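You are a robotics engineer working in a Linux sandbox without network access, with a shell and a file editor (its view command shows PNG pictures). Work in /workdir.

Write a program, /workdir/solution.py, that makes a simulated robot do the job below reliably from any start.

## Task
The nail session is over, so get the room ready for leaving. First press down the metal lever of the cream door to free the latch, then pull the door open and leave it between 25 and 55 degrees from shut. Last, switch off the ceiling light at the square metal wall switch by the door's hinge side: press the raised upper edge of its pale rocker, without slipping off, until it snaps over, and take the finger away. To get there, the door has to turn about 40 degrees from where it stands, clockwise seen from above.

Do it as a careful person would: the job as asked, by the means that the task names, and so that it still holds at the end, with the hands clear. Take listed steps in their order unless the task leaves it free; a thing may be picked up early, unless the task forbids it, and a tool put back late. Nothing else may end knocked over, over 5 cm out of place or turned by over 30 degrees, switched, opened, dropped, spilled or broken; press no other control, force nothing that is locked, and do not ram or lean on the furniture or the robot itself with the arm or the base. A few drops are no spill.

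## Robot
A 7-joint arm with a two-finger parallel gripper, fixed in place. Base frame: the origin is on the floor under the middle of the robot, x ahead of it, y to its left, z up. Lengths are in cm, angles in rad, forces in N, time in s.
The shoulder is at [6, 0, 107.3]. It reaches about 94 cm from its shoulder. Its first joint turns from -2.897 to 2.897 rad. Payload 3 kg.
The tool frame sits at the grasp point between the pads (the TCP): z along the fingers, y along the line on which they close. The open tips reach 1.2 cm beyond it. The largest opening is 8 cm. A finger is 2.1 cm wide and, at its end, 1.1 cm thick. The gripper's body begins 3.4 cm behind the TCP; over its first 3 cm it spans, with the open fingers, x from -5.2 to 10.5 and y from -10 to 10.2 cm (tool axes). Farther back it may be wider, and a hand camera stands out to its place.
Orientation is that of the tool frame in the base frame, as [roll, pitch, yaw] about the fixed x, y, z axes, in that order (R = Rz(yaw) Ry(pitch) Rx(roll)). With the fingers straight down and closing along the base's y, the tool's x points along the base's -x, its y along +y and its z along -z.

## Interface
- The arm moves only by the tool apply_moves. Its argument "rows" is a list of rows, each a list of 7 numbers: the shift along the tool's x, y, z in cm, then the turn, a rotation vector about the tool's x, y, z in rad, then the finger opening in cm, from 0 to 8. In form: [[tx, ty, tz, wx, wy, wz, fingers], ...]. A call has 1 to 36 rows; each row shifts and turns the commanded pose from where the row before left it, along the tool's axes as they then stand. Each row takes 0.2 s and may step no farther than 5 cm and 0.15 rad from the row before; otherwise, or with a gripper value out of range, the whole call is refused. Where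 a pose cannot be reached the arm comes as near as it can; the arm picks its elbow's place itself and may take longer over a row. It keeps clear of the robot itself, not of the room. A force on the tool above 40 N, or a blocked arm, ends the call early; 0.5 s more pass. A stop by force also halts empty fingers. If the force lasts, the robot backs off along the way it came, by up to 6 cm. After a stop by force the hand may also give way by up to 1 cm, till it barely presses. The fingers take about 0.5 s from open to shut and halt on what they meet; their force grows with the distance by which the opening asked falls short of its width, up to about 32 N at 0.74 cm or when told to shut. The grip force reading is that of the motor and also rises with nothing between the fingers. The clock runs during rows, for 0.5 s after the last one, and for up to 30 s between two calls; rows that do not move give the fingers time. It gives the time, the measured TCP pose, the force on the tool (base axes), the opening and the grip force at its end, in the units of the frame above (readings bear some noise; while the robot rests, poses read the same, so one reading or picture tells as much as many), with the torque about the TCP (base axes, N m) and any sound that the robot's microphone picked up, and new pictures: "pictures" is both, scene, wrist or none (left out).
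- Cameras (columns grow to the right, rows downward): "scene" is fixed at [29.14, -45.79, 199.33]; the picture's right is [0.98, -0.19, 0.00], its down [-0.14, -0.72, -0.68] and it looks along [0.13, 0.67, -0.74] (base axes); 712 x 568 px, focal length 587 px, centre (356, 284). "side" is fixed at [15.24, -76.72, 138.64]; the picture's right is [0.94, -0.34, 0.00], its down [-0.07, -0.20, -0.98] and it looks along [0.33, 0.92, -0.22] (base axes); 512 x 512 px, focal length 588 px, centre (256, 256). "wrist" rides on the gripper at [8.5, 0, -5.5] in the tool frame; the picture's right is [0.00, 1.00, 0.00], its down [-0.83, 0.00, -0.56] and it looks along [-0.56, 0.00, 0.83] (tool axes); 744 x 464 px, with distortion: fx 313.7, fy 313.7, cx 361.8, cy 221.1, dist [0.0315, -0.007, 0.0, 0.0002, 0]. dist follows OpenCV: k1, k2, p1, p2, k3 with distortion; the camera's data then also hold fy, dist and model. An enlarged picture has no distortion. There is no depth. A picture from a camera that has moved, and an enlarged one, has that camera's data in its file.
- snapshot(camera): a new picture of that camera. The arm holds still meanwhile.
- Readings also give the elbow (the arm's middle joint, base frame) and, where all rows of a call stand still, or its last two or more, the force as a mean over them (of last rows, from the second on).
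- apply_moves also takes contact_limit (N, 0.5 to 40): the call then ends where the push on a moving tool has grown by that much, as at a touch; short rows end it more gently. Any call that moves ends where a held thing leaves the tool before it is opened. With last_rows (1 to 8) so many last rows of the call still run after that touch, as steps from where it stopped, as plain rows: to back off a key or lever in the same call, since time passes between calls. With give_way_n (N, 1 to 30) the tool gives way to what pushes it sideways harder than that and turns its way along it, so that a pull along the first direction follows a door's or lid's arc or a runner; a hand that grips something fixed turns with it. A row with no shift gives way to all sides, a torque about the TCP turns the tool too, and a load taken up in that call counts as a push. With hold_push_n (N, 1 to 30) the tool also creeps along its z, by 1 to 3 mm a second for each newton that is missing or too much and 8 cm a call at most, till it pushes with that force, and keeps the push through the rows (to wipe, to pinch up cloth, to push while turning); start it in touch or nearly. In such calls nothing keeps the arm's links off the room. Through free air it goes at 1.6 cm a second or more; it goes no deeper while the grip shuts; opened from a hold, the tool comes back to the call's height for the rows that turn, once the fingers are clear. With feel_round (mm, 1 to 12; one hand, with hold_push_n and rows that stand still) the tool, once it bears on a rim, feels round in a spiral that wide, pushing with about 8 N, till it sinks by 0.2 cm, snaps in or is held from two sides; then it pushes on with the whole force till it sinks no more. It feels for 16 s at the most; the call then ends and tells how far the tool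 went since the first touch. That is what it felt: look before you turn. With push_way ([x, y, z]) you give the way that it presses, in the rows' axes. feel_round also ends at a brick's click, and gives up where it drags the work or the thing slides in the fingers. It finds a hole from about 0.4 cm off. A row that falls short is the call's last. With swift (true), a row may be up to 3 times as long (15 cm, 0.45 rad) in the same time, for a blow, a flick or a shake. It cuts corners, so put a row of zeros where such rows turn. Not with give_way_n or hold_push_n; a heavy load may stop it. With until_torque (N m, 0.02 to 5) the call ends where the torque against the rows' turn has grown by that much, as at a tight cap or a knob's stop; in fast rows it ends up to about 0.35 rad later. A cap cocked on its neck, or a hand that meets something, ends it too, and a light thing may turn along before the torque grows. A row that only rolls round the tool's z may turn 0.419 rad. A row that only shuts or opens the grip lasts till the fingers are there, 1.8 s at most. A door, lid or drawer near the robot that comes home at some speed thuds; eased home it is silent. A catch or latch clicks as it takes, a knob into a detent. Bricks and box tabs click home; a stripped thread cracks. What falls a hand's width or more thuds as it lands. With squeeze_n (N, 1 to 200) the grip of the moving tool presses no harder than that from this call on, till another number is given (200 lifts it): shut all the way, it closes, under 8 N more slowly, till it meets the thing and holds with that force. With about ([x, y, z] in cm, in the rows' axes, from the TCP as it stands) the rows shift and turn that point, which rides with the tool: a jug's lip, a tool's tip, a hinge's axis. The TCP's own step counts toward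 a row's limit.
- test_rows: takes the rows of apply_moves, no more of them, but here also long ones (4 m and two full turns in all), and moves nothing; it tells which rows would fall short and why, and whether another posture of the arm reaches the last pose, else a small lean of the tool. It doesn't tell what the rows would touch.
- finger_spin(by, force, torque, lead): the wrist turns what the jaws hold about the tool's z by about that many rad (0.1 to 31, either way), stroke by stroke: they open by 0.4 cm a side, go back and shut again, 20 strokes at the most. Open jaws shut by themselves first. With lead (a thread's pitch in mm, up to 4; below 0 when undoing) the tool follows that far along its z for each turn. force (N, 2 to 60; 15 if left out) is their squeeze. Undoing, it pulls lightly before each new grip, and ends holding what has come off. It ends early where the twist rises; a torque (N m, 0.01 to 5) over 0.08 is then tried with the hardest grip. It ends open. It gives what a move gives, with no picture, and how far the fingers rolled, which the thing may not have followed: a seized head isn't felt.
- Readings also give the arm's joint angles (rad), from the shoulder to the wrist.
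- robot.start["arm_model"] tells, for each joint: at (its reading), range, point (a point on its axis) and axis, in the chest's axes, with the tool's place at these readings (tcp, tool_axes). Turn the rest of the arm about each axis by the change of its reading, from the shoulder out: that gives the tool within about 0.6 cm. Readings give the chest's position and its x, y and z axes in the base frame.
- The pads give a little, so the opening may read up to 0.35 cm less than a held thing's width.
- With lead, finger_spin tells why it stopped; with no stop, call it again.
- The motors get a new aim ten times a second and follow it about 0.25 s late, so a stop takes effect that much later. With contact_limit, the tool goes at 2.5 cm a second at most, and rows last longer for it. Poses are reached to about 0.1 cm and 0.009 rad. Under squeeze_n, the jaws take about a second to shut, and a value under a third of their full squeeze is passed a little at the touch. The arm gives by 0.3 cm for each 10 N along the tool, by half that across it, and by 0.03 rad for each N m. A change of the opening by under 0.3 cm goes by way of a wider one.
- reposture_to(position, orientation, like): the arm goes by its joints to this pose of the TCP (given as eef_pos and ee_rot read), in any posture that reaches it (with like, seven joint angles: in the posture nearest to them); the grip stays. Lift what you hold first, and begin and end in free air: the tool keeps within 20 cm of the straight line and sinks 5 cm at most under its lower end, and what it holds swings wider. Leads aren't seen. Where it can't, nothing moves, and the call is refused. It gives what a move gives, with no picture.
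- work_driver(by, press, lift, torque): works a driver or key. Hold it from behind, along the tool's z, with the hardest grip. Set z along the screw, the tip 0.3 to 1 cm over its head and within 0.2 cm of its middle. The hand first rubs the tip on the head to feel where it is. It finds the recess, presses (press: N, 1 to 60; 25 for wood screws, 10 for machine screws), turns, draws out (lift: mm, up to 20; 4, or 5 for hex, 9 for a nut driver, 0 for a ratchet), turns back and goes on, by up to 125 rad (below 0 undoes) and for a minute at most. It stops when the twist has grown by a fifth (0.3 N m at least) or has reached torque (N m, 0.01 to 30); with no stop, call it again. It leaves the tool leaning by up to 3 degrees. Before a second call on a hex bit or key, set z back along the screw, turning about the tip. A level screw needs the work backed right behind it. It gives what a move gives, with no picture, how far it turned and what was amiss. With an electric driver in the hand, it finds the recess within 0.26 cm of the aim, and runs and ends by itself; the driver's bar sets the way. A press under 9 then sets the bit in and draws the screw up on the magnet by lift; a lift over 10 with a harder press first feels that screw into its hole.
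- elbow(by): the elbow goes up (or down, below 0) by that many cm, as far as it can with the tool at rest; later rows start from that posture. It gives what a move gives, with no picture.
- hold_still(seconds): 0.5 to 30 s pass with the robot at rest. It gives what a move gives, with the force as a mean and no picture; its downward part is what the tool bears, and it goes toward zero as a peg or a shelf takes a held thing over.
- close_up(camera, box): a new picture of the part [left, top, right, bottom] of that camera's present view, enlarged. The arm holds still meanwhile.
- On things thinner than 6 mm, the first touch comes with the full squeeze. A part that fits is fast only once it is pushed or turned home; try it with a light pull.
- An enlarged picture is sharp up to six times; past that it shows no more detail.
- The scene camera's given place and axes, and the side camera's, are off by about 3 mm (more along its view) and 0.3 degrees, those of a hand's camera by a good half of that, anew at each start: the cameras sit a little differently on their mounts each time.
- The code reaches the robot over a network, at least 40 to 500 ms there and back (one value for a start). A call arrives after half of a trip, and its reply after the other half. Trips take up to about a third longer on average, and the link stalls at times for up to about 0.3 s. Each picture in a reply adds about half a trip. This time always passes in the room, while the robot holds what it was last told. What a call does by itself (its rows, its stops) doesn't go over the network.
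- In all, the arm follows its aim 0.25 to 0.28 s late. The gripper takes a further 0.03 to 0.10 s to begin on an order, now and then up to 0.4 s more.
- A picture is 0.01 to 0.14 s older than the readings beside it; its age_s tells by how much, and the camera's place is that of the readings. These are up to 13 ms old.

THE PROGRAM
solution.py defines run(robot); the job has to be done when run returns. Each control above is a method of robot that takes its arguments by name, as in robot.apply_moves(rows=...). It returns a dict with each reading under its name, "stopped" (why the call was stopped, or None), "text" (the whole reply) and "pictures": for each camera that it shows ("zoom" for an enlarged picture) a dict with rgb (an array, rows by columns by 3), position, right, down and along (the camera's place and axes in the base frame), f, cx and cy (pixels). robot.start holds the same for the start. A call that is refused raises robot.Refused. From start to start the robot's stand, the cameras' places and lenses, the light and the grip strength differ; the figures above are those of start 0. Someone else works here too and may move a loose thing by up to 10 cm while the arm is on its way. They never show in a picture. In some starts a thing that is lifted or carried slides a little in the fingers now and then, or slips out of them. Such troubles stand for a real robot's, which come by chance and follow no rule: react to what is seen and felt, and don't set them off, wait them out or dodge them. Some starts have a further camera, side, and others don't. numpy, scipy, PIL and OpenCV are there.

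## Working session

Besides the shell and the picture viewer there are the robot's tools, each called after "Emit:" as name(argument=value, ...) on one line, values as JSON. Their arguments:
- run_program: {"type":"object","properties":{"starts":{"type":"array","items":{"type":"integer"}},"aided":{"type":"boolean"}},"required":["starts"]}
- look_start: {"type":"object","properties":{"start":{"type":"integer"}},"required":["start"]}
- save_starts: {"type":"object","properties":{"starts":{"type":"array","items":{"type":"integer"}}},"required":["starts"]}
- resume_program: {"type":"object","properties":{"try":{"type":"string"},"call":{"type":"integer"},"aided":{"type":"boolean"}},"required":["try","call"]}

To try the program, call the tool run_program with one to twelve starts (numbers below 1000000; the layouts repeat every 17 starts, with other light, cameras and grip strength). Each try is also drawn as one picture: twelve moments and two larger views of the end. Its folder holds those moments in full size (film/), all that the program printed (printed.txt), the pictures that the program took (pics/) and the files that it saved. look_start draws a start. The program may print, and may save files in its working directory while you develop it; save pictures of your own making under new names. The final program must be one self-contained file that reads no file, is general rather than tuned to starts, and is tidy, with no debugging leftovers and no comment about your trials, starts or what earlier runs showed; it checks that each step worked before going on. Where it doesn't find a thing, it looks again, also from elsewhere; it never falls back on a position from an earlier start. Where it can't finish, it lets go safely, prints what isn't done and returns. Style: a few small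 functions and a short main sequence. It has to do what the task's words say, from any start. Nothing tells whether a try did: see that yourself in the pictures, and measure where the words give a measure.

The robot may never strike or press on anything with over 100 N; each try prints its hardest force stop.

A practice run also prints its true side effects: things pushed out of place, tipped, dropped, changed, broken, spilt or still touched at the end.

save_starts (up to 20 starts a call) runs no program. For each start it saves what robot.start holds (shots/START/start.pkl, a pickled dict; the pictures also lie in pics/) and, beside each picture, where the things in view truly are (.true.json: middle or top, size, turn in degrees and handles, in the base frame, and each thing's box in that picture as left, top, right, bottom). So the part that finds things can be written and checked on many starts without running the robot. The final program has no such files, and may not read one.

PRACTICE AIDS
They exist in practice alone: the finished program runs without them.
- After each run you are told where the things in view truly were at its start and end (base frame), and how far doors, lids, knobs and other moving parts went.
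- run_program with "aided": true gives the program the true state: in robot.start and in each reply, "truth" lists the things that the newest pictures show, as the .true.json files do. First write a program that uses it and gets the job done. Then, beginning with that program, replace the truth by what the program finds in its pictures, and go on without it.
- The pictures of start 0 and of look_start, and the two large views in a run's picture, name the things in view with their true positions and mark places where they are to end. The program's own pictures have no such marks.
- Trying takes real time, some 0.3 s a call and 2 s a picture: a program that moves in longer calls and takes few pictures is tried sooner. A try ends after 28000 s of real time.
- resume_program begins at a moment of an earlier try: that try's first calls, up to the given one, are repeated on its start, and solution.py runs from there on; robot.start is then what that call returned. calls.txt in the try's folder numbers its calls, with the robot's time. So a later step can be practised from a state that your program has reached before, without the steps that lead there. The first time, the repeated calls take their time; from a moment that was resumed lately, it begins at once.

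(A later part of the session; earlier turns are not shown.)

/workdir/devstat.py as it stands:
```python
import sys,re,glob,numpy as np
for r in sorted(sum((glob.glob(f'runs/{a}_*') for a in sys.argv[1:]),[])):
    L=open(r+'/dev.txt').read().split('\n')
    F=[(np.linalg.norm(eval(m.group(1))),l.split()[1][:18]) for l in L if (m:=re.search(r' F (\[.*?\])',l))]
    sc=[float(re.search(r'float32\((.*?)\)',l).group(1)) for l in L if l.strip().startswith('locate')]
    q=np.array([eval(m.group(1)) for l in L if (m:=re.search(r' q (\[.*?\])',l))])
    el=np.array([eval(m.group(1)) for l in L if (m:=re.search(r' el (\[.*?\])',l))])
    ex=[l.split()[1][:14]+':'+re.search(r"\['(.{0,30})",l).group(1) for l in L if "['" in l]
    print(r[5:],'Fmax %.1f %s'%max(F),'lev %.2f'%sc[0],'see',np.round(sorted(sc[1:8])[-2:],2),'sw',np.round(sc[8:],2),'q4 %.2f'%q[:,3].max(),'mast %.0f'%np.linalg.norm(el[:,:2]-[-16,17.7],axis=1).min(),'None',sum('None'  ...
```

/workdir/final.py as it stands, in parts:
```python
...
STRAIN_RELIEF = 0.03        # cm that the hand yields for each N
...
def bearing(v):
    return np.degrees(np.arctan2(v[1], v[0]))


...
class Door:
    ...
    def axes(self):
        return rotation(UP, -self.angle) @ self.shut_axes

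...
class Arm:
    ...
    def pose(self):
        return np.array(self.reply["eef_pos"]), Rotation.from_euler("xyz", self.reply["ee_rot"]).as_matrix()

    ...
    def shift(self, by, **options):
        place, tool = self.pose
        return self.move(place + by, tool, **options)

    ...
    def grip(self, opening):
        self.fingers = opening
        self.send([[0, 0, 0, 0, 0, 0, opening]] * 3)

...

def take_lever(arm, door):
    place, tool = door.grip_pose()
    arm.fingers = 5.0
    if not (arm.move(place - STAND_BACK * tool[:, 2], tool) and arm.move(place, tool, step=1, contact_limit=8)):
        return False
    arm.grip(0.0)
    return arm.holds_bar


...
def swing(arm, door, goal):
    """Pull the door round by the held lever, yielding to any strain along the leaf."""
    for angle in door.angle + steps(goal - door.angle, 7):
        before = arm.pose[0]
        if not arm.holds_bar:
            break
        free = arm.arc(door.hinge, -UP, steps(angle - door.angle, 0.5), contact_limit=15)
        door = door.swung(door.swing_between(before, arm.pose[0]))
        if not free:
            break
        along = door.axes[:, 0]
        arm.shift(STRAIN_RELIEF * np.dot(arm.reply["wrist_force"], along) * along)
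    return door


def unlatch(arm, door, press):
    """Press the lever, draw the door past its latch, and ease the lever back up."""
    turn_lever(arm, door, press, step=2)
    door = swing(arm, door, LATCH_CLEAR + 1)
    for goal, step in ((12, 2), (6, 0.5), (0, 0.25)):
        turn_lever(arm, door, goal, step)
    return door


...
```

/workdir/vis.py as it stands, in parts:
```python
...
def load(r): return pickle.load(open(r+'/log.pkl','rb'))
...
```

Emit:
run_program(starts=[211,317,423,529,635,741,847,953,1059,1165,1271,1377])

```text
start 211: the program ran to its end; ended at 103 s after 54 calls; force stops 0; side effects: none; picture: runs/007_start211/film.png
truly, at the start (base frame, cm): door lever middle [99.7, 16.5, 102.1], turned to -0.0 degrees (shut 0.0, open 40.0); door middle [79.3, 36.9, 99.9], turned to 0.0 degrees (shut 0.0, open 100.0); light switch rocker middle [30.7, 80.2, 119.3], turned to 7.0 degrees (shut -7.0, open 7.0)
truly, at the end (base frame, cm): door lever middle [60.3, -4.4, 102.1], turned to -0.0 degrees (shut 0.0, open 40.0); door middle [56.9, 24.3, 99.9], turned to 38.2 degrees (shut 0.0, open 100.0); light switch rocker middle [30.7, 80.2, 119.3], turned to -7.0 degrees (shut -7.0, open 7.0)
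truly, parts that move: door lever turns from 0 (shut) to 40 (open) degrees: -0 at the start, -0 to 37.6 on the way, -0 at the end; door turns from 0 (shut) to 100 (open) degrees: 0 at the start, 0 to 38.2 on the way, 38.2 at the end; light switch rocker turns from -7 (shut) to 7 (open) degrees: 7 at the start, -7 to 7 on the way, -7 at the end
Done: the door stands at 38 degrees and the light is off.

start 317: the program ran to its end; ended at 98 s after 54 calls; force stops 0; side effects: none; picture: runs/007_start317/film.png
truly, at the start (base frame, cm): door lever middle [92.7, 16.5, 102.1], turned to -0.0 degrees (shut 0.0, open 40.0); door middle [72.3, 36.9, 99.9], turned to 0.0 degrees (shut 0.0, open 100.0); light switch rocker middle [23.6, 80.2, 119.3], turned to 7.0 degrees (shut -7.0, open 7.0)
truly, at the end (base frame, cm): door lever middle [53.3, -4.4, 102.1], turned to -0.0 degrees (shut 0.0, open 40.0); door middle [49.9, 24.3, 99.9], turned to 38.2 degrees (shut 0.0, open 100.0); light switch rocker middle [23.6, 80.2, 119.3], turned to -7.0 degrees (shut -7.0, open 7.0)
truly, parts that move: door lever turns from 0 (shut) to 40 (open) degrees: -0 at the start, -0 to 36 on the way, -0 at the end; door turns from 0 (shut) to 100 (open) degrees: 0 at the start, 0 to 38.4 on the way, 38.2 at the end; light switch rocker turns from -7 (shut) to 7 (open) degrees: 7 at the start, -7 to 7 on the way, -7 at the end
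Done: the door stands at 38 degrees and the light is off.

start 423: the program ran to its end; ended at 104 s after 54 calls; force stops 0; side effects: none; picture: runs/007_start423/film.png
truly, at the start (base frame, cm): door lever middle [92.7, 16.5, 102.1], turned to -0.0 degrees (shut 0.0, open 40.0); door middle [72.3, 36.9, 99.9], turned to 0.0 degrees (shut 0.0, open 100.0); light switch rocker middle [23.6, 80.2, 119.3], turned to 7.0 degrees (shut -7.0, open 7.0)
truly, at the end (base frame, cm): door lever middle [53.6, -4.3, 102.1], turned to -0.0 degrees (shut 0.0, open 40.0); door middle [50.0, 24.3, 99.9], turned to 38.0 degrees (shut 0.0, open 100.0); light switch rocker middle [23.6, 80.2, 119.3], turned to -7.0 degrees (shut -7.0, open 7.0)
truly, parts that move: door lever turns from 0 (shut) to 40 (open) degrees: -0 at the start, -0 to 36 on the way, -0 at the end; door turns from 0 (shut) to 100 (open) degrees: 0 at the start, 0 to 38 on the way, 38 at the end; light switch rocker turns from -7 (shut) to 7 (open) degrees: 7 at the start, -7 to 7 on the way, -7 at the end
Done: the door stands at 38 degrees and the light is off.

start 529: the program ran to its end; ended at 110 s after 54 calls; force stops 0; side effects: none; picture: runs/007_start529/film.png
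truly, at the start (base frame, cm): door lever middle [92.7, 16.5, 102.1], turned to -0.0 degrees (shut 0.0, open 40.0); door middle [72.3, 36.9, 99.9], turned to 0.0 degrees (shut 0.0, open 100.0); light switch rocker middle [23.6, 80.2, 119.3], turned to 7.0 degrees (shut -7.0, open 7.0)
truly, at the end (base frame, cm): door lever middle [53.9, -4.3, 102.1], turned to -0.0 degrees (shut 0.0, open 40.0); door middle [50.2, 24.4, 99.9], turned to 37.7 degrees (shut 0.0, open 100.0); light switch rocker middle [23.6, 80.2, 119.3], turned to -7.0 degrees (shut -7.0, open 7.0)
truly, parts that move: door lever turns from 0 (shut) to 40 (open) degrees: -0 at the start, -0 to 35.5 on the way, -0 at the end; door turns from 0 (shut) to 100 (open) degrees: 0 at the start, 0 to 37.8 on the way, 37.7 at the end; light switch rocker turns from -7 (shut) to 7 (open) degrees: 7 at the start, -7 to 7 on the way, -7 at the end
Done: the door stands at 38 degrees and the light is off.

start 635: the program ran to its end; ended at 116 s after 54 calls; force stops 0; side effects: none; picture: runs/007_start635/film.png
truly, at the start (base frame, cm): door lever middle [96.2, 20.0, 102.1], turned to -0.0 degrees (shut 0.0, open 40.0); door middle [75.8, 40.4, 99.9], turned to 0.0 degrees (shut 0.0, open 100.0); light switch rocker middle [27.1, 83.7, 119.3], turned to 7.0 degrees (shut -7.0, open 7.0)
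truly, at the end (base frame, cm): door lever middle [57.3, -0.8, 102.1], turned to -0.0 degrees (shut 0.0, open 40.0); door middle [53.7, 27.9, 99.9], turned to 37.8 degrees (shut 0.0, open 100.0); light switch rocker middle [27.1, 83.7, 119.3], turned to -7.0 degrees (shut -7.0, open 7.0)
truly, parts that move: door lever turns from 0 (shut) to 40 (open) degrees: -0 at the start, -0 to 35.9 on the way, -0 at the end; door turns from 0 (shut) to 100 (open) degrees: 0 at the start, 0 to 37.8 on the way, 37.8 at the end; light switch rocker turns from -7 (shut) to 7 (open) degrees: 7 at the start, -7 to 7 on the way, -7 at the end
Done: the door stands at 38 degrees and the light is off.

start 741: the program ran to its end; ended at 99 s after 54 calls; force stops 0; side effects: none; picture: runs/007_start741/film.png
truly, at the start (base frame, cm): door lever middle [99.7, 16.5, 102.1], turned to -0.0 degrees (shut 0.0, open 40.0); door middle [79.3, 36.9, 99.9], turned to 0.0 degrees (shut 0.0, open 100.0); light switch rocker middle [30.7, 80.2, 119.3], turned to 7.0 degrees (shut -7.0, open 7.0)
truly, at the end (base frame, cm): door lever middle [60.2, -4.4, 102.1], turned to -0.0 degrees (shut 0.0, open 40.0); door middle [56.9, 24.3, 99.9], turned to 38.3 degrees (shut 0.0, open 100.0); light switch rocker middle [30.7, 80.2, 119.3], turned to -7.0 degrees (shut -7.0, open 7.0)
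truly, parts that move: door lever turns from 0 (shut) to 40 (open) degrees: -0 at the start, -0 to 37 on the way, -0 at the end; door turns from 0 (shut) to 100 (open) degrees: 0 at the start, 0 to 38.3 on the way, 38.3 at the end; light switch rocker turns from -7 (shut) to 7 (open) degrees: 7 at the start, -7 to 7 on the way, -7 at the end
Done: the door stands at 38 degrees and the light is off.

start 847: the program ran to its end; ended at 101 s after 54 calls; force stops 0; side effects: none; picture: runs/007_start847/film.png
truly, at the start (base frame, cm): door lever middle [92.7, 16.5, 102.1], turned to -0.0 degrees (shut 0.0, open 40.0); door middle [72.3, 36.9, 99.9], turned to 0.0 degrees (shut 0.0, open 100.0); light switch rocker middle [23.6, 80.2, 119.3], turned to 7.0 degrees (shut -7.0, open 7.0)
truly, at the end (base frame, cm): door lever middle [53.4, -4.4, 102.1], turned to -0.0 degrees (shut 0.0, open 40.0); door middle [49.9, 24.3, 99.9], turned to 38.1 degrees (shut 0.0, open 100.0); light switch rocker middle [23.6, 80.2, 119.3], turned to -7.0 degrees (shut -7.0, open 7.0)
truly, parts that move: door lever turns from 0 (shut) to 40 (open) degrees: -0 at the start, -0 to 35.7 on the way, -0 at the end; door turns from 0 (shut) to 100 (open) degrees: 0 at the start, 0 to 38.1 on the way, 38.1 at the end; light switch rocker turns from -7 (shut) to 7 (open) degrees: 7 at the start, -7 to 7 on the way, -7 at the end
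Done: the door stands at 38 degrees and the light is off.

start 953: the program ran to its end; ended at 106 s after 54 calls; force stops 0; side effects: none; picture: runs/007_start953/film.png
truly, at the start (base frame, cm): door lever middle [99.7, 16.5, 102.1], turned to -0.0 degrees (shut 0.0, open 40.0); door middle [79.3, 36.9, 99.9], turned to 0.0 degrees (shut 0.0, open 100.0); light switch rocker middle [30.7, 80.2, 119.3], turned to 7.0 degrees (shut -7.0, open 7.0)
truly, at the end (base frame, cm): door lever middle [60.4, -4.4, 102.1], turned to -0.0 degrees (shut 0.0, open 40.0); door middle [57.0, 24.3, 99.9], turned to 38.1 degrees (shut 0.0, open 100.0); light switch rocker middle [30.7, 80.2, 119.3], turned to -7.0 degrees (shut -7.0, open 7.0)
truly, parts that move: door lever turns from 0 (shut) to 40 (open) degrees: -0 at the start, -0 to 35.7 on the way, -0 at the end; door turns from 0 (shut) to 100 (open) degrees: 0 at the start, 0 to 38.2 on the way, 38.1 at the end; light switch rocker turns from -7 (shut) to 7 (open) degrees: 7 at the start, -7 to 7 on the way, -7 at the end
Done: the door stands at 38 degrees and the light is off.

start 1059: the program ran to its end; ended at 114 s after 54 calls; force stops 0; side effects: none; picture: runs/007_start1059/film.png
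truly, at the start (base frame, cm): door lever middle [92.7, 16.5, 102.1], turned to -0.0 degrees (shut 0.0, open 40.0); door middle [72.3, 36.9, 99.9], turned to 0.0 degrees (shut 0.0, open 100.0); light switch rocker middle [23.6, 80.2, 119.3], turned to 7.0 degrees (shut -7.0, open 7.0)
truly, at the end (base frame, cm): door lever middle [53.6, -4.3, 102.1], turned to -0.0 degrees (shut 0.0, open 40.0); door middle [50.1, 24.3, 99.9], turned to 37.9 degrees (shut 0.0, open 100.0); light switch rocker middle [23.6, 80.2, 119.3], turned to -7.0 degrees (shut -7.0, open 7.0)
truly, parts that move: door lever turns from 0 (shut) to 40 (open) degrees: -0 at the start, -0 to 35.4 on the way, -0 at the end; door turns from 0 (shut) to 100 (open) degrees: 0 at the start, 0 to 38 on the way, 37.9 at the end; light switch rocker turns from -7 (shut) to 7 (open) degrees: 7 at the start, -7 to 7 on the way, -7 at the end
Done: the door stands at 38 degrees and the light is off.

start 1165: the program ran to its end; ended at 113 s after 54 calls; force stops 0; side effects: none; picture: runs/007_start1165/film.png
truly, at the start (base frame, cm): door lever middle [96.2, 20.0, 102.1], turned to -0.0 degrees (shut 0.0, open 40.0); door middle [75.8, 40.4, 99.9], turned to 0.0 degrees (shut 0.0, open 100.0); light switch rocker middle [27.1, 83.7, 119.3], turned to 7.0 degrees (shut -7.0, open 7.0)
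truly, at the end (base frame, cm): door lever middle [57.2, -0.8, 102.1], turned to -0.0 degrees (shut 0.0, open 40.0); door middle [53.6, 27.9, 99.9], turned to 37.9 degrees (shut 0.0, open 100.0); light switch rocker middle [27.1, 83.7, 119.3], turned to -7.0 degrees (shut -7.0, open 7.0)
truly, parts that move: door lever turns from 0 (shut) to 40 (open) degrees: -0 at the start, -0 to 36.2 on the way, -0 at the end; door turns from 0 (shut) to 100 (open) degrees: 0 at the start, 0 to 38 on the way, 37.9 at the end; light switch rocker turns from -7 (shut) to 7 (open) degrees: 7 at the start, -7 to 7 on the way, -7 at the end
Done: the door stands at 38 degrees and the light is off.

start 1271: the program ran to its end; ended at 105 s after 54 calls; force stops 0; side effects: none; picture: runs/007_start1271/film.png
truly, at the start (base frame, cm): door lever middle [92.7, 16.5, 102.1], turned to -0.0 degrees (shut 0.0, open 40.0); door middle [72.3, 36.9, 99.9], turned to 0.0 degrees (shut 0.0, open 100.0); light switch rocker middle [23.6, 80.2, 119.3], turned to 7.0 degrees (shut -7.0, open 7.0)
truly, at the end (base frame, cm): door lever middle [53.4, -4.3, 102.1], turned to -0.0 degrees (shut 0.0, open 40.0); door middle [50.0, 24.3, 99.9], turned to 38.1 degrees (shut 0.0, open 100.0); light switch rocker middle [23.6, 80.2, 119.3], turned to -7.0 degrees (shut -7.0, open 7.0)
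truly, parts that move: door lever turns from 0 (shut) to 40 (open) degrees: -0 at the start, -0 to 35.6 on the way, -0 at the end; door turns from 0 (shut) to 100 (open) degrees: 0 at the start, 0 to 38.1 on the way, 38.1 at the end; light switch rocker turns from -7 (shut) to 7 (open) degrees: 7 at the start, -7 to 7 on the way, -7 at the end
Done: the door stands at 38 degrees and the light is off.

start 1377: the program ran to its end; ended at 116 s after 54 calls; force stops 0; side effects: none; picture: runs/007_start1377/film.png
truly, at the start (base frame, cm): door lever middle [96.2, 20.0, 102.1], turned to -0.0 degrees (shut 0.0, open 40.0); door middle [75.8, 40.4, 99.9], turned to 0.0 degrees (shut 0.0, open 100.0); light switch rocker middle [27.1, 83.7, 119.3], turned to 7.0 degrees (shut -7.0, open 7.0)
truly, at the end (base frame, cm): door lever middle [57.1, -0.8, 102.1], turned to -0.0 degrees (shut 0.0, open 40.0); door middle [53.6, 27.9, 99.9], turned to 38.0 degrees (shut 0.0, open 100.0); light switch rocker middle [27.1, 83.7, 119.3], turned to -7.0 degrees (shut -7.0, open 7.0)
truly, parts that move: door lever turns from 0 (shut) to 40 (open) degrees: -0 at the start, -0 to 35.3 on the way, -0 at the end; door turns from 0 (shut) to 100 (open) degrees: 0 at the start, 0 to 38 on the way, 38 at the end; light switch rocker turns from -7 (shut) to 7 (open) degrees: 7 at the start, -7 to 7 on the way, -7 at the end
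Done: the door stands at 38 degrees and the light is off.
```

```bash
cd /workdir && python devstat.py 007; grep -h "^1 \|^3 \|^35 \|^37 " runs/007_*/dev.txt | sed 's/ F .*q / q /' | cut -c1-130 | sort | awk 'NR%3==0'; python - <<'EOF'
import pickle,glob,numpy as np
P=np.array([[*(s:=pickle.load(open(f,'rb')))['eef_pos'],*s['ee_rot']] for f in glob.glob('shots/*/start.pkl')]); print(P.min(0),P.max(0))
EOF
```

```text
007_start1059 Fmax 13.2 move<shift<swing<o lev 0.54 see [0.34 0.59] sw [0.6  0.49 0.64] q4 2.97 mast 22 None 0 ["move<press_roc:heard: click', 'stopped in row"]
007_start1165 Fmax 16.9 arc<turn_lever<unl lev 0.54 see [0.34 0.55] sw [0.61 0.47 0.61] q4 2.92 mast 19 None 0 ["arc<turn_lever:heard: thud']", "move<press_roc:heard: click', 'stopped in row"]
007_start1271 Fmax 5.3 arc<turn_lever<unl lev 0.56 see [0.35 0.55] sw [0.57 0.45 0.58] q4 2.97 mast 22 None 0 ["arc<turn_lever:heard: thud']", "move<press_roc:heard: click', 'stopped in row"]
007_start1377 Fmax 14.0 arc<swing<open_doo lev 0.57 see [0.33 0.53] sw [0.6  0.47 0.62] q4 2.90 mast 21 None 0 ["move<press_roc:heard: click', 'stopped in row"]
007_start211 Fmax 10.7 arc<swing<unlatch< lev 0.55 see [0.36 0.44] sw [0.6  0.45 0.59] q4 2.85 mast 15 None 0 ["move<press_roc:heard: click', 'stopped in row"]
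007_start317 Fmax 12.5 arc<swing<open_doo lev 0.58 see [0.35 0.56] sw [0.6  0.46 0.61] q4 2.99 mast 22 None 0 ["move<press_roc:heard: click', 'stopped in row"]
007_start423 Fmax 6.7 arc<turn_lever<unl lev 0.56 see [0.33 0.56] sw [0.6  0.48 0.63] q4 2.97 mast 22 None 0 ["move<press_roc:heard: click', 'stopped in row"]
007_start529 Fmax 18.7 arc<swing<open_doo lev 0.55 see [0.36 0.55] sw [0.6  0.47 0.62] q4 2.96 mast 22 None 0 ["move<press_roc:heard: click', 'stopped in row"]
007_start635 Fmax 9.2 arc<swing<unlatch< lev 0.58 see [0.35 0.57] sw [0.61 0.47 0.61] q4 2.88 mast 22 None 0 ["move<press_roc:heard: click', 'stopped in row"]
007_start741 Fmax 9.1 arc<swing<unlatch< lev 0.54 see [0.35 0.52] sw [0.59 0.49 0.61] q4 2.85 mast 16 None 0 ["move<press_roc:heard: click', 'stopped in row"]
007_start847 Fmax 7.0 arc<swing<unlatch< lev 0.57 see [0.34 0.53] sw [0.59 0.47 0.62] q4 2.98 mast 22 None 0 ["move<press_roc:heard: click', 'stopped in row"]
007_start953 Fmax 9.2 arc<swing<open_doo lev 0.58 see [0.34 0.55] sw [0.62 0.5  0.63] q4 2.83 mast 16 None 0 ["move<press_roc:heard: click', 'stopped in row"]
1 reposture<wall_views<find_door<w 2.4 [10.41, 48.69, 132.08] q [1.1, -0.55, 0.4, 2.14, -0.28, 0.97, 0.79] el [-1.0, -7.0, 138.0] 
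1 reposture<wall_views<find_door<w 2.9 [14.91, 45.11, 132.0] q [1.24, -0.61, 0.2, 2.23, -0.35, 0.97, 0.78] el [1.0, -11.0, 138.0] 
1 reposture<wall_views<find_door<w 3.2 [21.22, 38.05, 131.93] q [1.24, -0.79, 0.04, 2.37, -0.35, 0.96, 0.61] el [0.0, -15.0, 135.0
1 reposture<wall_views<find_door<w 3.4 [25.43, 41.76, 131.99] q [1.29, -0.64, -0.05, 2.27, -0.41, 0.9, 0.61] el [3.0, -12.0, 137.0
3 reposture<wall_views<find_door<w 6.1 [62.24, -2.41, 132.0] q [0.81, -0.37, -0.83, 1.89, 0.27, 1.03, -0.92] el [6.0, -9.0, 139.0]
3 reposture<wall_views<find_door<w 6.2 [70.24, -2.52, 132.0] q [-0.5, 0.04, 0.33, 1.57, 0.6, 1.18, -1.11] el [15.0, -2.0, 138.0] 
3 reposture<wall_views<find_door<w 6.5 [69.09, -2.48, 131.98] q [0.1, -0.01, -0.28, 1.63, 0.61, 1.15, -1.11] el [14.0, -2.0, 139.0
3 reposture<wall_views<find_door<w 7.3 [65.53, 0.81, 132.02] q [0.68, -0.2, -0.72, 1.8, 0.44, 1.04, -0.98] el [9.0, -4.0, 139.0] 
35 reposture<wall_views<find_rocker 76.3 [17.78, 42.2, 131.98] q [1.32, -0.68, 0.08, 2.29, -0.4, 0.97, 0.74] el [2.0, -13.0, 137.0
35 reposture<wall_views<find_rocker 79.8 [17.72, 42.4, 131.98] q [1.3, -0.68, 0.09, 2.29, -0.39, 0.97, 0.74] el [2.0, -13.0, 137.0
35 reposture<wall_views<find_rocker 83.7 [21.32, 45.87, 132.07] q [1.33, -0.55, 0.01, 2.2, -0.44, 0.92, 0.73] el [4.0, -9.0, 139.0
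35 reposture<wall_views<find_rocker 86.3 [21.63, 45.96, 131.99] q [1.33, -0.54, 0.01, 2.2, -0.43, 0.92, 0.72] el [4.0, -9.0, 139.0
37 reposture<pinpoint<find_rocker 79.3 [10.98, 65.05, 131.01] q [1.45, -0.08, 0.18, 1.92, -1.52, 0.82, 0.18] el [5.0, 6.0, 139.0] 
37 reposture<pinpoint<find_rocker 82.9 [11.07, 64.7, 131.46] q [1.43, -0.09, 0.2, 1.93, -1.51, 0.82, 0.17] el [5.0, 6.0, 140.0] 
37 reposture<pinpoint<find_rocker 87.2 [14.43, 68.22, 131.42] q [1.39, 0.02, 0.17, 1.81, -1.53, 0.77, 0.14] el [6.0, 9.0, 139.0] 
37 reposture<pinpoint<find_rocker 90.0 [14.92, 68.85, 130.92] q [1.37, 0.04, 0.19, 1.79, -1.54, 0.76, 0.16] el [6.0, 9.0, 139.0] 
[ 20.25  -14.94  130.82   -3.142   0.     -3.142] [5.3670e+01 4.4090e+01 1.4047e+02 3.1420e+00 2.0000e-03 3.1420e+00]
```

```bash
cd /workdir && for s in 529 1165 1377 1271; do echo == $s; grep -E "find_door Door|take_lever|unlatch|swing|back_off" runs/007_start$s/dev.txt | sed 's/ q \[.*el \[[^]]*\]//; s/shut_axes=.*pivot/pivot/' | cut -c1-130; done
```

```text
== 529
    find_door Door(hinge=array([42.2 , 62.59,  0.  ]), pivot=array([ 94.22,  12.6 , 102.35]), angle=0.0)
10 move<take_lever<open_door 15.2 [81.59, 10.95, 104.75] F [-0.9, -0.9, 0.0] o 5.01 
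11 move<take_lever<open_door 18.1 [84.21, 14.69, 102.38] F [-0.4, 0.2, 0.0] o 5.01 
12 grip<take_lever<open_door 19.7 [84.07, 14.51, 102.01] F [-5.2, -1.8, 0.0] o 1.6 
13 arc<turn_lever<unlatch<open_door 24.4 [85.22, 13.39, 97.01] F [-14.3, 2.2, -0.2] o 1.59 
14 arc<swing<unlatch<open_door 27.9 [80.14, 9.47, 97.05] F [-5.1, 7.0, 0.3] o 1.59 
15 move<shift<swing<unlatch 28.9 [80.0, 9.43, 97.12] F [-1.9, 3.2, -0.4] o 1.59 
16 arc<turn_lever<unlatch<open_door 32.4 [79.13, 10.56, 100.63] F [-1.1, 2.1, -0.4] o 1.6 
17 arc<turn_lever<unlatch<open_door 35.6 [79.13, 10.65, 101.47] F [-0.2, 3.9, -0.3] o 1.61 
18 arc<turn_lever<unlatch<open_door 41.6 [79.14, 10.67, 102.0] F [-0.5, 0.6, -14.4] o 1.59 
19 arc<swing<open_door 45.2 [72.91, 6.84, 102.01] F [-4.6, 5.6, -14.2] o 1.59 
20 move<shift<swing<open_door 46.2 [72.95, 6.86, 102.01] F [-1.4, 1.4, -17.4] o 1.59 
21 arc<swing<open_door 49.9 [66.45, 3.85, 102.02] F [0.8, -0.6, -18.7] o 1.59 
22 move<shift<swing<open_door 50.8 [66.45, 3.85, 102.03] F [-0.4, -0.5, -18.3] o 1.59 
23 arc<swing<open_door 54.5 [59.7, 1.58, 102.04] F [-2.0, 5.5, -17.2] o 1.59 
24 move<shift<swing<open_door 55.5 [59.68, 1.57, 102.04] F [-1.1, -0.8, -18.1] o 1.59 
25 arc<swing<open_door 59.2 [52.74, 0.07, 102.05] F [-1.2, 1.9, -16.2] o 1.59 
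26 move<shift<swing<open_door 60.2 [52.75, 0.07, 102.05] F [-0.8, -0.6, -16.1] o 1.59 
27 arc<swing<open_door 63.8 [45.7, -0.62, 102.05] F [-1.1, 4.5, -14.4] o 1.59 
28 move<shift<swing<open_door 64.9 [45.65, -0.62, 102.05] F [-0.1, -0.1, -15.3] o 1.59 
29 grip<back_off<open_door 66.9 [45.65, -0.61, 102.05] F [-0.2, -0.5, -0.1] o 4.59 
30 move<shift<back_off<open_door 68.5 [41.35, -1.6, 104.85] F [0.3, -0.1, -0.9] o 4.59 
31 grip<back_off<open_door 70.1 [41.37, -1.61, 104.87] F [0.2, -0.9, -1.2] o 7.98 
== 1165
    find_door Door(hinge=array([46.54, 66.77,  0.  ]), pivot=array([ 97.77,  15.83, 102.2 ]), angle=0.0)
10 move<take_lever<open_door 16.4 [85.06, 14.35, 104.5] F [-0.6, -0.4, -1.0] o 4.98 
11 move<take_lever<open_door 19.2 [87.79, 18.05, 102.3] F [0.4, -0.1, -0.2] o 4.98 
12 grip<take_lever<open_door 20.9 [87.7, 17.93, 102.04] F [-3.6, -1.6, -0.4] o 1.6 
13 arc<turn_lever<unlatch<open_door 25.6 [88.87, 16.78, 97.03] F [-16.9, -0.5, -0.6] o 1.59 
14 arc<swing<unlatch<open_door 29.2 [83.65, 12.89, 97.16] F [-2.3, 5.3, 0.7] o 1.59 
15 move<shift<swing<unlatch 30.2 [83.5, 12.75, 97.15] F [-2.2, 0.8, 1.4] o 1.59 
16 arc<turn_lever<unlatch<open_door 33.8 [82.65, 13.84, 100.47] F [1.3, -0.6, 0.6] o 1.59 
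17 arc<turn_lever<unlatch<open_door 37.2 [82.66, 14.0, 101.42] F [1.7, -2.0, -0.2] o 1.59 
18 arc<turn_lever<unlatch<open_door 42.9 [82.6, 13.98, 102.03] F [3.1, -3.6, 0.5] o 1.59 ['heard: thud']
19 arc<swing<open_door 46.6 [76.36, 10.2, 102.03] F [2.4, -2.3, -1.7] o 1.59 
20 move<shift<swing<open_door 47.8 [76.43, 10.26, 102.03] F [-1.2, -0.5, -0.8] o 1.59 
21 arc<swing<open_door 51.6 [69.93, 7.21, 102.06] F [-0.6, -1.1, -6.9] o 1.59 
22 move<shift<swing<open_door 52.6 [69.95, 7.22, 102.06] F [-0.2, -2.6, -8.9] o 1.59 
23 arc<swing<open_door 56.4 [63.15, 4.98, 102.06] F [0.0, -0.2, -3.4] o 1.59 
24 move<shift<swing<open_door 57.4 [63.14, 4.98, 102.06] F [-0.4, -0.1, -2.9] o 1.59 
25 arc<swing<open_door 61.1 [56.09, 3.49, 102.05] F [0.2, -6.3, -5.8] o 1.59 
26 move<shift<swing<open_door 62.2 [56.14, 3.48, 102.03] F [-0.4, -0.2, -4.5] o 1.59 
27 arc<swing<open_door 65.9 [49.01, 2.78, 102.06] F [-0.6, -0.7, -4.8] o 1.59 
28 move<shift<swing<open_door 67.0 [49.05, 2.79, 102.06] F [-1.2, -3.4, -5.8] o 1.59 
29 grip<back_off<open_door 69.1 [49.04, 2.81, 102.06] F [-0.3, 0.4, -1.3] o 4.59 
30 move<shift<back_off<open_door 70.7 [44.89, 1.89, 104.66] F [-0.9, 0.1, -0.3] o 4.59 
31 grip<back_off<open_door 72.4 [44.82, 1.86, 104.7] F [-0.4, 0.3, 0.5] o 7.97 
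== 1377
    find_door Door(hinge=array([46.8 , 67.15,  0.  ]), pivot=array([ 97.93,  16.11, 102.05]), angle=0.0)
10 move<take_lever<open_door 16.6 [85.33, 14.96, 104.48] F [0.2, -0.1, 0.1] o 4.99 
11 move<take_lever<open_door 19.4 [87.98, 18.08, 101.94] F [0.2, 0.2, 0.1] o 4.99 
12 grip<take_lever<open_door 21.1 [87.95, 18.05, 101.9] F [-1.5, -1.8, -0.9] o 1.57 
13 arc<turn_lever<unlatch<open_door 25.8 [89.12, 16.91, 97.11] F [-10.0, -0.9, 0.5] o 1.57 
14 arc<swing<unlatch<open_door 29.5 [83.93, 12.86, 97.11] F [-1.2, 1.7, 1.6] o 1.57 
15 move<shift<swing<unlatch 30.5 [83.84, 12.82, 97.09] F [-0.5, 2.5, 4.3] o 1.57 
16 arc<turn_lever<unlatch<open_door 34.0 [82.96, 13.96, 100.36] F [1.5, -1.2, 2.8] o 1.57 
17 arc<turn_lever<unlatch<open_door 37.6 [82.95, 14.1, 101.21] F [1.0, -1.4, 2.9] o 1.57 
18 arc<turn_lever<unlatch<open_door 43.7 [82.89, 14.1, 101.88] F [-0.2, -0.9, -2.6] o 1.57 
19 arc<swing<open_door 47.4 [76.62, 10.25, 101.89] F [0.5, -2.5, -4.8] o 1.57 
20 move<shift<swing<open_door 48.5 [76.68, 10.3, 101.88] F [1.2, -3.2, -4.5] o 1.57 
21 arc<swing<open_door 52.2 [70.24, 7.27, 101.86] F [1.7, -6.0, -7.8] o 1.57 
22 move<shift<swing<open_door 53.3 [70.28, 7.29, 101.86] F [1.4, -4.5, -7.9] o 1.57 
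23 arc<swing<open_door 57.1 [63.3, 4.92, 101.91] F [0.3, -6.2, -9.7] o 1.6 
24 move<shift<swing<open_door 58.2 [63.27, 4.91, 101.91] F [0.0, -2.4, -10.3] o 1.6 
25 arc<swing<open_door 61.9 [56.39, 3.43, 101.9] F [0.3, -4.8, -13.1] o 1.6 
26 move<shift<swing<open_door 63.0 [56.46, 3.48, 101.91] F [0.1, -0.8, -13.9] o 1.6 
27 arc<swing<open_door 66.9 [49.29, 2.72, 101.91] F [-0.4, 2.3, -12.2] o 1.6 
28 move<shift<swing<open_door 67.9 [49.28, 2.72, 101.91] F [-0.1, -3.6, -9.0] o 1.6 
29 grip<back_off<open_door 70.1 [49.28, 2.73, 101.93] F [-0.1, 0.8, 0.0] o 4.56 
30 move<shift<back_off<open_door 71.8 [44.92, 1.82, 104.81] F [-0.1, 1.0, -0.4] o 4.56 
31 grip<back_off<open_door 73.6 [44.93, 1.81, 104.86] F [-0.3, 0.0, -0.9] o 7.99 
== 1271
    find_door Door(hinge=array([42.99, 63.28,  0.  ]), pivot=array([ 94.35,  12.1 , 101.95]), angle=0.0)
10 move<take_lever<open_door 14.3 [81.68, 10.6, 104.26] F [0.5, 0.3, 0.0] o 5.01 
11 move<take_lever<open_door 17.0 [84.33, 14.19, 102.17] F [0.0, 0.4, 0.2] o 5.01 
12 grip<take_lever<open_door 19.5 [84.32, 14.21, 102.07] F [-1.5, -0.3, -3.0] o 1.59 
13 arc<turn_lever<unlatch<open_door 24.0 [85.37, 13.14, 97.27] F [-2.8, 0.0, 4.5] o 1.58 
14 arc<swing<unlatch<open_door 27.5 [79.95, 8.99, 97.28] F [0.3, 0.7, 4.4] o 1.58 
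15 move<shift<swing<unlatch 28.5 [79.95, 9.0, 97.28] F [-1.5, 0.0, 4.5] o 1.58 
16 arc<turn_lever<unlatch<open_door 31.8 [79.03, 10.01, 100.5] F [0.3, 1.4, 1.2] o 1.58 
17 arc<turn_lever<unlatch<open_door 35.2 [79.03, 10.12, 101.39] F [-0.5, 1.3, 2.2] o 1.58 
18 arc<turn_lever<unlatch<open_door 40.8 [78.92, 10.1, 102.07] F [-1.8, 1.2, -0.6] o 1.59 ['heard: thud']
19 arc<swing<open_door 44.4 [72.86, 6.42, 102.07] F [2.2, -1.6, 0.6] o 1.59 
20 move<shift<swing<open_door 45.3 [72.86, 6.42, 102.07] F [1.9, -2.7, -0.2] o 1.59 
21 arc<swing<open_door 48.8 [66.18, 3.38, 102.06] F [-0.8, -2.9, -0.5] o 1.59 
22 move<shift<swing<open_door 49.8 [66.23, 3.4, 102.06] F [-0.9, -0.6, 0.5] o 1.59 
23 arc<swing<open_door 53.5 [59.42, 1.15, 102.07] F [-0.1, -3.5, -0.8] o 1.59 
24 move<shift<swing<open_door 54.5 [59.45, 1.16, 102.08] F [-0.8, -1.6, 0.4] o 1.59 
25 arc<swing<open_door 58.0 [52.37, -0.33, 102.07] F [-0.4, -1.9, -0.5] o 1.59 
26 move<shift<swing<open_door 59.0 [52.41, -0.32, 102.07] F [0.4, -2.6, -0.6] o 1.58 
27 arc<swing<open_door 62.5 [45.38, -0.97, 102.08] F [-0.3, -5.1, 0.4] o 1.59 
28 move<shift<swing<open_door 64.2 [45.4, -0.97, 102.08] F [0.3, 0.1, 2.4] o 1.59 
29 grip<back_off<open_door 65.8 [45.38, -0.96, 101.98] F [0.2, 0.7, 0.7] o 4.61 
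30 move<shift<back_off<open_door 67.3 [41.17, -2.02, 104.38] F [0.0, 0.3, -0.3] o 4.61 
31 grip<back_off<open_door 68.8 [41.14, -2.07, 104.39] F [-1.0, -0.1, -1.0] o 7.99 
```

```bash
cd /workdir && python - <<'EOF'
s=open('final.py').read()
s=s.replace('''def take_lever(arm, door):
    place, tool''','''def take_lever(arm, door):
    """Close the fingers on the bar and let the hand settle where the bar draws it; False on a miss."""
    place, tool''')
s=s.replace('''    arm.grip(0.0)
    return arm.holds_bar
''','''    before = arm.pose[0]
    arm.grip(0.0)
    drawn = arm.pose[0] - before
    door.pivot = door.pivot + drawn
    return arm.shift(drawn) and arm.holds_bar
''')
s=s.replace('''        along = door.axes[:, 0]
        arm.shift(STRAIN_RELIEF * np.dot(arm.reply["wrist_force"], along) * along)
''','''        arm.shift(np.multiply(arm.reply["wrist_force"], STRAIN_RELIEF))
''')
s=s.replace("yielding to any strain along the leaf.","stage by stage, yielding to any strain.")
s=s.replace("((12, 2), (6, 0.5), (0, 0.25))","((12, 2), (5, 0.5), (0, 0.15))")
open('final.py','w').write(s)
EOF
cat final.py dev_tail.py > solution.py
```

```text
(no output)
```

Emit:
run_program(starts=[529,1165,1377,1271,211,1059])

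```text
start 529: the program ran to its end; ended at 116 s after 55 calls; force stops 0; side effects: none; picture: runs/008_start529/film.png
truly, at the start (base frame, cm): door lever middle [92.7, 16.5, 102.1], turned to -0.0 degrees (shut 0.0, open 40.0); door middle [72.3, 36.9, 99.9], turned to 0.0 degrees (shut 0.0, open 100.0); light switch rocker middle [23.6, 80.2, 119.3], turned to 7.0 degrees (shut -7.0, open 7.0)
truly, at the end (base frame, cm): door lever middle [53.4, -4.4, 102.1], turned to -0.0 degrees (shut 0.0, open 40.0); door middle [49.9, 24.3, 99.9], turned to 38.1 degrees (shut 0.0, open 100.0); light switch rocker middle [23.6, 80.2, 119.3], turned to -7.0 degrees (shut -7.0, open 7.0)
truly, parts that move: door lever turns from 0 (shut) to 40 (open) degrees: -0 at the start, -0 to 36.1 on the way, -0 at the end; door turns from 0 (shut) to 100 (open) degrees: 0 at the start, 0 to 38.2 on the way, 38.1 at the end; light switch rocker turns from -7 (shut) to 7 (open) degrees: 7 at the start, -7 to 7 on the way, -7 at the end
Done: the door stands at 38 degrees and the light is off.

start 1165: the program ran to its end; ended at 118 s after 55 calls; force stops 0; side effects: none; picture: runs/008_start1165/film.png
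truly, at the start (base frame, cm): door lever middle [96.2, 20.0, 102.1], turned to -0.0 degrees (shut 0.0, open 40.0); door middle [75.8, 40.4, 99.9], turned to 0.0 degrees (shut 0.0, open 100.0); light switch rocker middle [27.1, 83.7, 119.3], turned to 7.0 degrees (shut -7.0, open 7.0)
truly, at the end (base frame, cm): door lever middle [56.9, -0.8, 102.1], turned to -0.0 degrees (shut 0.0, open 40.0); door middle [53.4, 27.8, 99.9], turned to 38.2 degrees (shut 0.0, open 100.0); light switch rocker middle [27.1, 83.7, 119.3], turned to -7.0 degrees (shut -7.0, open 7.0)
truly, parts that move: door lever turns from 0 (shut) to 40 (open) degrees: -0 at the start, -0 to 36.3 on the way, -0 at the end; door turns from 0 (shut) to 100 (open) degrees: 0 at the start, 0 to 38.2 on the way, 38.2 at the end; light switch rocker turns from -7 (shut) to 7 (open) degrees: 7 at the start, -7 to 7 on the way, -7 at the end
Done: the door stands at 38 degrees and the light is off.

start 1377: the program ran to its end; ended at 118 s after 55 calls; force stops 0; side effects: none; picture: runs/008_start1377/film.png
truly, at the start (base frame, cm): door lever middle [96.2, 20.0, 102.1], turned to -0.0 degrees (shut 0.0, open 40.0); door middle [75.8, 40.4, 99.9], turned to 0.0 degrees (shut 0.0, open 100.0); light switch rocker middle [27.1, 83.7, 119.3], turned to 7.0 degrees (shut -7.0, open 7.0)
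truly, at the end (base frame, cm): door lever middle [56.9, -0.8, 102.1], turned to -0.0 degrees (shut 0.0, open 40.0); door middle [53.4, 27.8, 99.9], turned to 38.1 degrees (shut 0.0, open 100.0); light switch rocker middle [27.1, 83.7, 119.3], turned to -7.0 degrees (shut -7.0, open 7.0)
truly, parts that move: door lever turns from 0 (shut) to 40 (open) degrees: -0 at the start, -0 to 35.4 on the way, -0 at the end; door turns from 0 (shut) to 100 (open) degrees: 0 at the start, 0 to 38.2 on the way, 38.1 at the end; light switch rocker turns from -7 (shut) to 7 (open) degrees: 7 at the start, -7 to 7 on the way, -7 at the end
Done: the door stands at 38 degrees and the light is off.

start 1271: the program ran to its end; ended at 110 s after 55 calls; force stops 0; side effects: none; picture: runs/008_start1271/film.png
truly, at the start (base frame, cm): door lever middle [92.7, 16.5, 102.1], turned to -0.0 degrees (shut 0.0, open 40.0); door middle [72.3, 36.9, 99.9], turned to 0.0 degrees (shut 0.0, open 100.0); light switch rocker middle [23.6, 80.2, 119.3], turned to 7.0 degrees (shut -7.0, open 7.0)
truly, at the end (base frame, cm): door lever middle [53.2, -4.4, 102.1], turned to -0.0 degrees (shut 0.0, open 40.0); door middle [49.8, 24.3, 99.9], turned to 38.3 degrees (shut 0.0, open 100.0); light switch rocker middle [23.6, 80.2, 119.3], turned to -7.0 degrees (shut -7.0, open 7.0)
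truly, parts that move: door lever turns from 0 (shut) to 40 (open) degrees: -0 at the start, -0 to 36.5 on the way, -0 at the end; door turns from 0 (shut) to 100 (open) degrees: 0 at the start, 0 to 38.3 on the way, 38.3 at the end; light switch rocker turns from -7 (shut) to 7 (open) degrees: 7 at the start, -7 to 7 on the way, -7 at the end
Done: the door stands at 38 degrees and the light is off.

start 211: the program ran to its end; ended at 106 s after 55 calls; force stops 0; side effects: none; picture: runs/008_start211/film.png
truly, at the start (base frame, cm): door lever middle [99.7, 16.5, 102.1], turned to -0.0 degrees (shut 0.0, open 40.0); door middle [79.3, 36.9, 99.9], turned to 0.0 degrees (shut 0.0, open 100.0); light switch rocker middle [30.7, 80.2, 119.3], turned to 7.0 degrees (shut -7.0, open 7.0)
truly, at the end (base frame, cm): door lever middle [60.8, -4.3, 102.1], turned to -0.0 degrees (shut 0.0, open 40.0); door middle [57.2, 24.3, 99.9], turned to 37.9 degrees (shut 0.0, open 100.0); light switch rocker middle [30.7, 80.2, 119.3], turned to -7.0 degrees (shut -7.0, open 7.0)
truly, parts that move: door lever turns from 0 (shut) to 40 (open) degrees: -0 at the start, -0 to 36.9 on the way, -0 at the end; door turns from 0 (shut) to 100 (open) degrees: 0 at the start, 0 to 37.9 on the way, 37.9 at the end; light switch rocker turns from -7 (shut) to 7 (open) degrees: 7 at the start, -7 to 7 on the way, -7 at the end
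Done: the door stands at 38 degrees and the light is off.

start 1059: the program ran to its end; ended at 120 s after 55 calls; force stops 0; side effects: none; picture: runs/008_start1059/film.png
truly, at the start (base frame, cm): door lever middle [92.7, 16.5, 102.1], turned to -0.0 degrees (shut 0.0, open 40.0); door middle [72.3, 36.9, 99.9], turned to 0.0 degrees (shut 0.0, open 100.0); light switch rocker middle [23.6, 80.2, 119.3], turned to 7.0 degrees (shut -7.0, open 7.0)
truly, at the end (base frame, cm): door lever middle [53.3, -4.4, 102.1], turned to -0.0 degrees (shut 0.0, open 40.0); door middle [49.9, 24.3, 99.9], turned to 38.2 degrees (shut 0.0, open 100.0); light switch rocker middle [23.6, 80.2, 119.3], turned to -7.0 degrees (shut -7.0, open 7.0)
truly, parts that move: door lever turns from 0 (shut) to 40 (open) degrees: -0 at the start, -0 to 35.6 on the way, -0 at the end; door turns from 0 (shut) to 100 (open) degrees: 0 at the start, 0 to 38.2 on the way, 38.2 at the end; light switch rocker turns from -7 (shut) to 7 (open) degrees: 7 at the start, -7 to 7 on the way, -7 at the end
Done: the door stands at 38 degrees and the light is off.
```

```bash
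cd /workdir && python devstat.py 008; for s in 529 1165; do echo == $s; grep -E "take_lever|unlatch|swing" runs/008_start$s/dev.txt | sed 's/ q \[.*el \[[^]]*\]//; s/shut_axes=.*pivot/pivot/' | cut -c1-130; done
```

```text
008_start1059 Fmax 13.4 arc<swing<open_doo lev 0.54 see [0.35 0.56] sw [0.6  0.49 0.63] q4 2.98 mast 22 None 0 ["move<press_roc:heard: click', 'stopped in row"]
008_start1165 Fmax 8.1 arc<turn_lever<unl lev 0.56 see [0.32 0.55] sw [0.58 0.48 0.61] q4 2.93 mast 19 None 0 ["move<press_roc:heard: click', 'stopped in row"]
008_start1271 Fmax 10.2 arc<swing<open_doo lev 0.56 see [0.32 0.53] sw [0.57 0.46 0.58] q4 2.97 mast 22 None 0 ["move<press_roc:heard: click', 'stopped in row"]
008_start1377 Fmax 8.7 arc<swing<open_doo lev 0.57 see [0.33 0.54] sw [0.6  0.47 0.62] q4 2.89 mast 21 None 0 ["arc<turn_lever:heard: thud']", "move<press_roc:heard: click', 'stopped in row"]
008_start211 Fmax 7.5 arc<swing<open_doo lev 0.55 see [0.35 0.48] sw [0.6  0.47 0.6 ] q4 2.83 mast 16 None 0 ["move<press_roc:heard: click', 'stopped in row"]
008_start529 Fmax 7.3 arc<swing<open_doo lev 0.54 see [0.33 0.49] sw [0.61 0.47 0.62] q4 2.99 mast 22 None 0 ["move<press_roc:heard: click', 'stopped in row"]
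== 529
10 move<take_lever<open_door 14.9 [81.48, 11.0, 104.79] F [-0.7, -0.8, 0.1] o 5.01 
11 move<take_lever<open_door 17.7 [83.98, 14.63, 102.49] F [-0.1, 0.2, 0.2] o 5.01 
12 grip<take_lever<open_door 19.3 [83.88, 14.41, 102.12] F [-3.7, -2.5, 0.3] o 1.6 
13 move<shift<take_lever<open_door 20.3 [83.87, 14.4, 102.11] F [2.0, -1.4, -0.2] o 1.59 
14 arc<turn_lever<unlatch<open_door 24.9 [85.0, 13.29, 96.97] F [0.0, 1.9, 0.6] o 1.59 
15 arc<swing<unlatch<open_door 28.7 [79.59, 9.18, 97.01] F [-1.6, 2.5, -0.4] o 1.59 
16 move<shift<swing<unlatch 29.7 [79.5, 9.1, 96.98] F [-1.5, 0.7, 0.7] o 1.59 
17 arc<turn_lever<unlatch<open_door 33.1 [78.6, 10.25, 100.42] F [1.9, -0.7, 0.9] o 1.59 
18 arc<turn_lever<unlatch<open_door 37.0 [78.49, 10.35, 101.58] F [2.1, -2.9, -0.1] o 1.59 
19 arc<turn_lever<unlatch<open_door 44.0 [78.47, 10.31, 102.09] F [0.9, -3.1, 0.8] o 1.59 
20 arc<swing<open_door 47.7 [72.43, 6.7, 102.12] F [2.2, -3.4, 0.7] o 1.59 
21 move<shift<swing<open_door 48.6 [72.4, 6.69, 102.12] F [-0.6, -2.5, 0.9] o 1.59 
22 arc<swing<open_door 52.3 [66.04, 3.8, 102.12] F [-1.7, 2.4, -3.7] o 1.59 
23 move<shift<swing<open_door 54.1 [65.86, 3.73, 102.13] F [0.6, -1.4, -2.5] o 1.59 
24 arc<swing<open_door 57.8 [58.93, 1.47, 102.13] F [-0.6, -0.5, -4.0] o 1.59 
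25 move<shift<swing<open_door 59.5 [58.93, 1.47, 102.13] F [0.2, 1.2, -0.2] o 1.6 
26 arc<swing<open_door 63.1 [51.96, 0.07, 102.12] F [-1.9, 7.0, -0.5] o 1.59 
27 move<shift<swing<open_door 64.1 [51.97, 0.07, 102.12] F [-0.8, 1.1, 0.3] o 1.59 
28 arc<swing<open_door 68.4 [45.06, -0.56, 102.14] F [0.0, 1.7, 1.1] o 1.59 
29 move<shift<swing<open_door 69.4 [45.15, -0.56, 102.13] F [-0.3, -2.0, -2.9] o 1.59 
== 1165
10 move<take_lever<open_door 16.6 [85.11, 14.47, 104.64] F [0.5, -0.7, 1.3] o 5.01 
11 move<take_lever<open_door 19.4 [87.79, 18.0, 102.18] F [0.3, 0.5, -0.2] o 5.01 
12 grip<take_lever<open_door 21.3 [87.72, 17.92, 102.02] F [-5.3, -1.9, -1.1] o 1.58 
13 move<shift<take_lever<open_door 22.4 [87.72, 17.92, 102.02] F [-3.0, 1.0, -0.2] o 1.58 
14 arc<turn_lever<unlatch<open_door 27.1 [88.91, 16.8, 96.99] F [-7.0, 0.4, 4.1] o 1.58 
15 arc<swing<unlatch<open_door 30.7 [83.55, 12.67, 97.01] F [-1.6, 0.8, 5.0] o 1.58 
16 move<shift<swing<unlatch 31.7 [83.54, 12.7, 97.05] F [-0.3, 2.8, 1.9] o 1.58 
17 arc<turn_lever<unlatch<open_door 35.2 [82.48, 13.72, 100.34] F [0.8, 0.4, 3.1] o 1.58 
18 arc<turn_lever<unlatch<open_door 39.1 [82.34, 13.81, 101.45] F [0.2, 1.6, 2.4] o 1.58 
19 arc<turn_lever<unlatch<open_door 47.1 [82.36, 13.81, 102.01] F [0.0, -0.6, -0.2] o 1.58 
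20 arc<swing<open_door 50.8 [76.23, 10.13, 102.01] F [0.1, -0.4, -3.5] o 1.58 
21 move<shift<swing<open_door 51.9 [76.24, 10.14, 102.01] F [2.7, -2.4, -0.9] o 1.58 
22 arc<swing<open_door 55.6 [69.64, 7.1, 102.0] F [0.2, -5.1, -1.1] o 1.58 
23 move<shift<swing<open_door 57.5 [69.68, 7.12, 102.0] F [0.1, -0.8, 2.9] o 1.58 
24 arc<swing<open_door 61.1 [63.02, 4.94, 102.01] F [0.1, -0.9, 3.2] o 1.58 
25 move<shift<swing<open_door 62.2 [63.02, 4.94, 102.01] F [-0.1, 1.0, -0.5] o 1.58 
26 arc<swing<open_door 66.7 [55.77, 3.41, 102.02] F [-0.6, -0.3, -2.3] o 1.58 
27 move<shift<swing<open_door 67.7 [55.86, 3.41, 102.0] F [-0.4, 0.1, -0.4] o 1.58 
28 arc<swing<open_door 71.3 [48.84, 2.76, 102.01] F [-0.2, -4.9, 0.5] o 1.58 
29 move<shift<swing<open_door 72.4 [48.86, 2.77, 102.01] F [-1.4, -1.0, -3.4] o 1.58 
```

```bash
cd /workdir && cat > fault1.py <<'EOF'


_run2 = run
def run(robot):
    g = globals(); notes = open('faults.txt', 'w')
    def say(*a):
        with np.printoptions(precision=2, suppress=True):
            print(*[str(x).replace('\n', '') for x in a], file=notes, flush=True)
    def blind(name, misses):
        f, n = g[name], [0]
        def w(*a, **k):
            r = f(*a, **k); n[0] += 1
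            say(name, n[0], r if not isinstance(r, Wall) else (bearing(r.axes[:, 0]), r.left, r.right))
            if r is not None: w.last = r
            return None if n[0] in misses else (r if r is not None else w.last)
        g[name] = w
    blind('spot_doorway', (1, 2, 3, 4)); blind('spot_hinge_gap', (1, 2, 3, 4)); blind('spot_on_wall', (1, 2, 3, 4, 6, 7, 8, 9))
    pin = g['pinpoint']
    def pin2(*a):
        for i, r in enumerate(pin(*a)):
            say('pin', i, r); yield r if i == 2 else None
    g['pinpoint'] = pin2
    g['LEVER_PRESSES'] = (12.0, 40.0, 42.0)
    sw, lost = g['swing'], []
    def sw2(arm, door, goal):
        if goal > 30 and not lost:
            lost.append(1); door = sw(arm, door, 22); arm.grip(4.0); say('lost at', door.angle)
        door = sw(arm, door, goal); say('swung', door.angle, arm.reply['wrist_force'], arm.reply['stopped']); return door
    g['swing'] = sw2
    pr, k = g['press_rocker'], []
    def pr2(arm, pivot, axes, force):
        k.append(1); pr(arm, pivot + (axes[:, 2] * 2 if len(k) == 1 else 0), axes, force); say('pressed', force)
    g['press_rocker'] = pr2
    _run2(robot)
EOF
cat final.py dev_tail.py fault1.py > solution.py
```

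```text
(no output)
```

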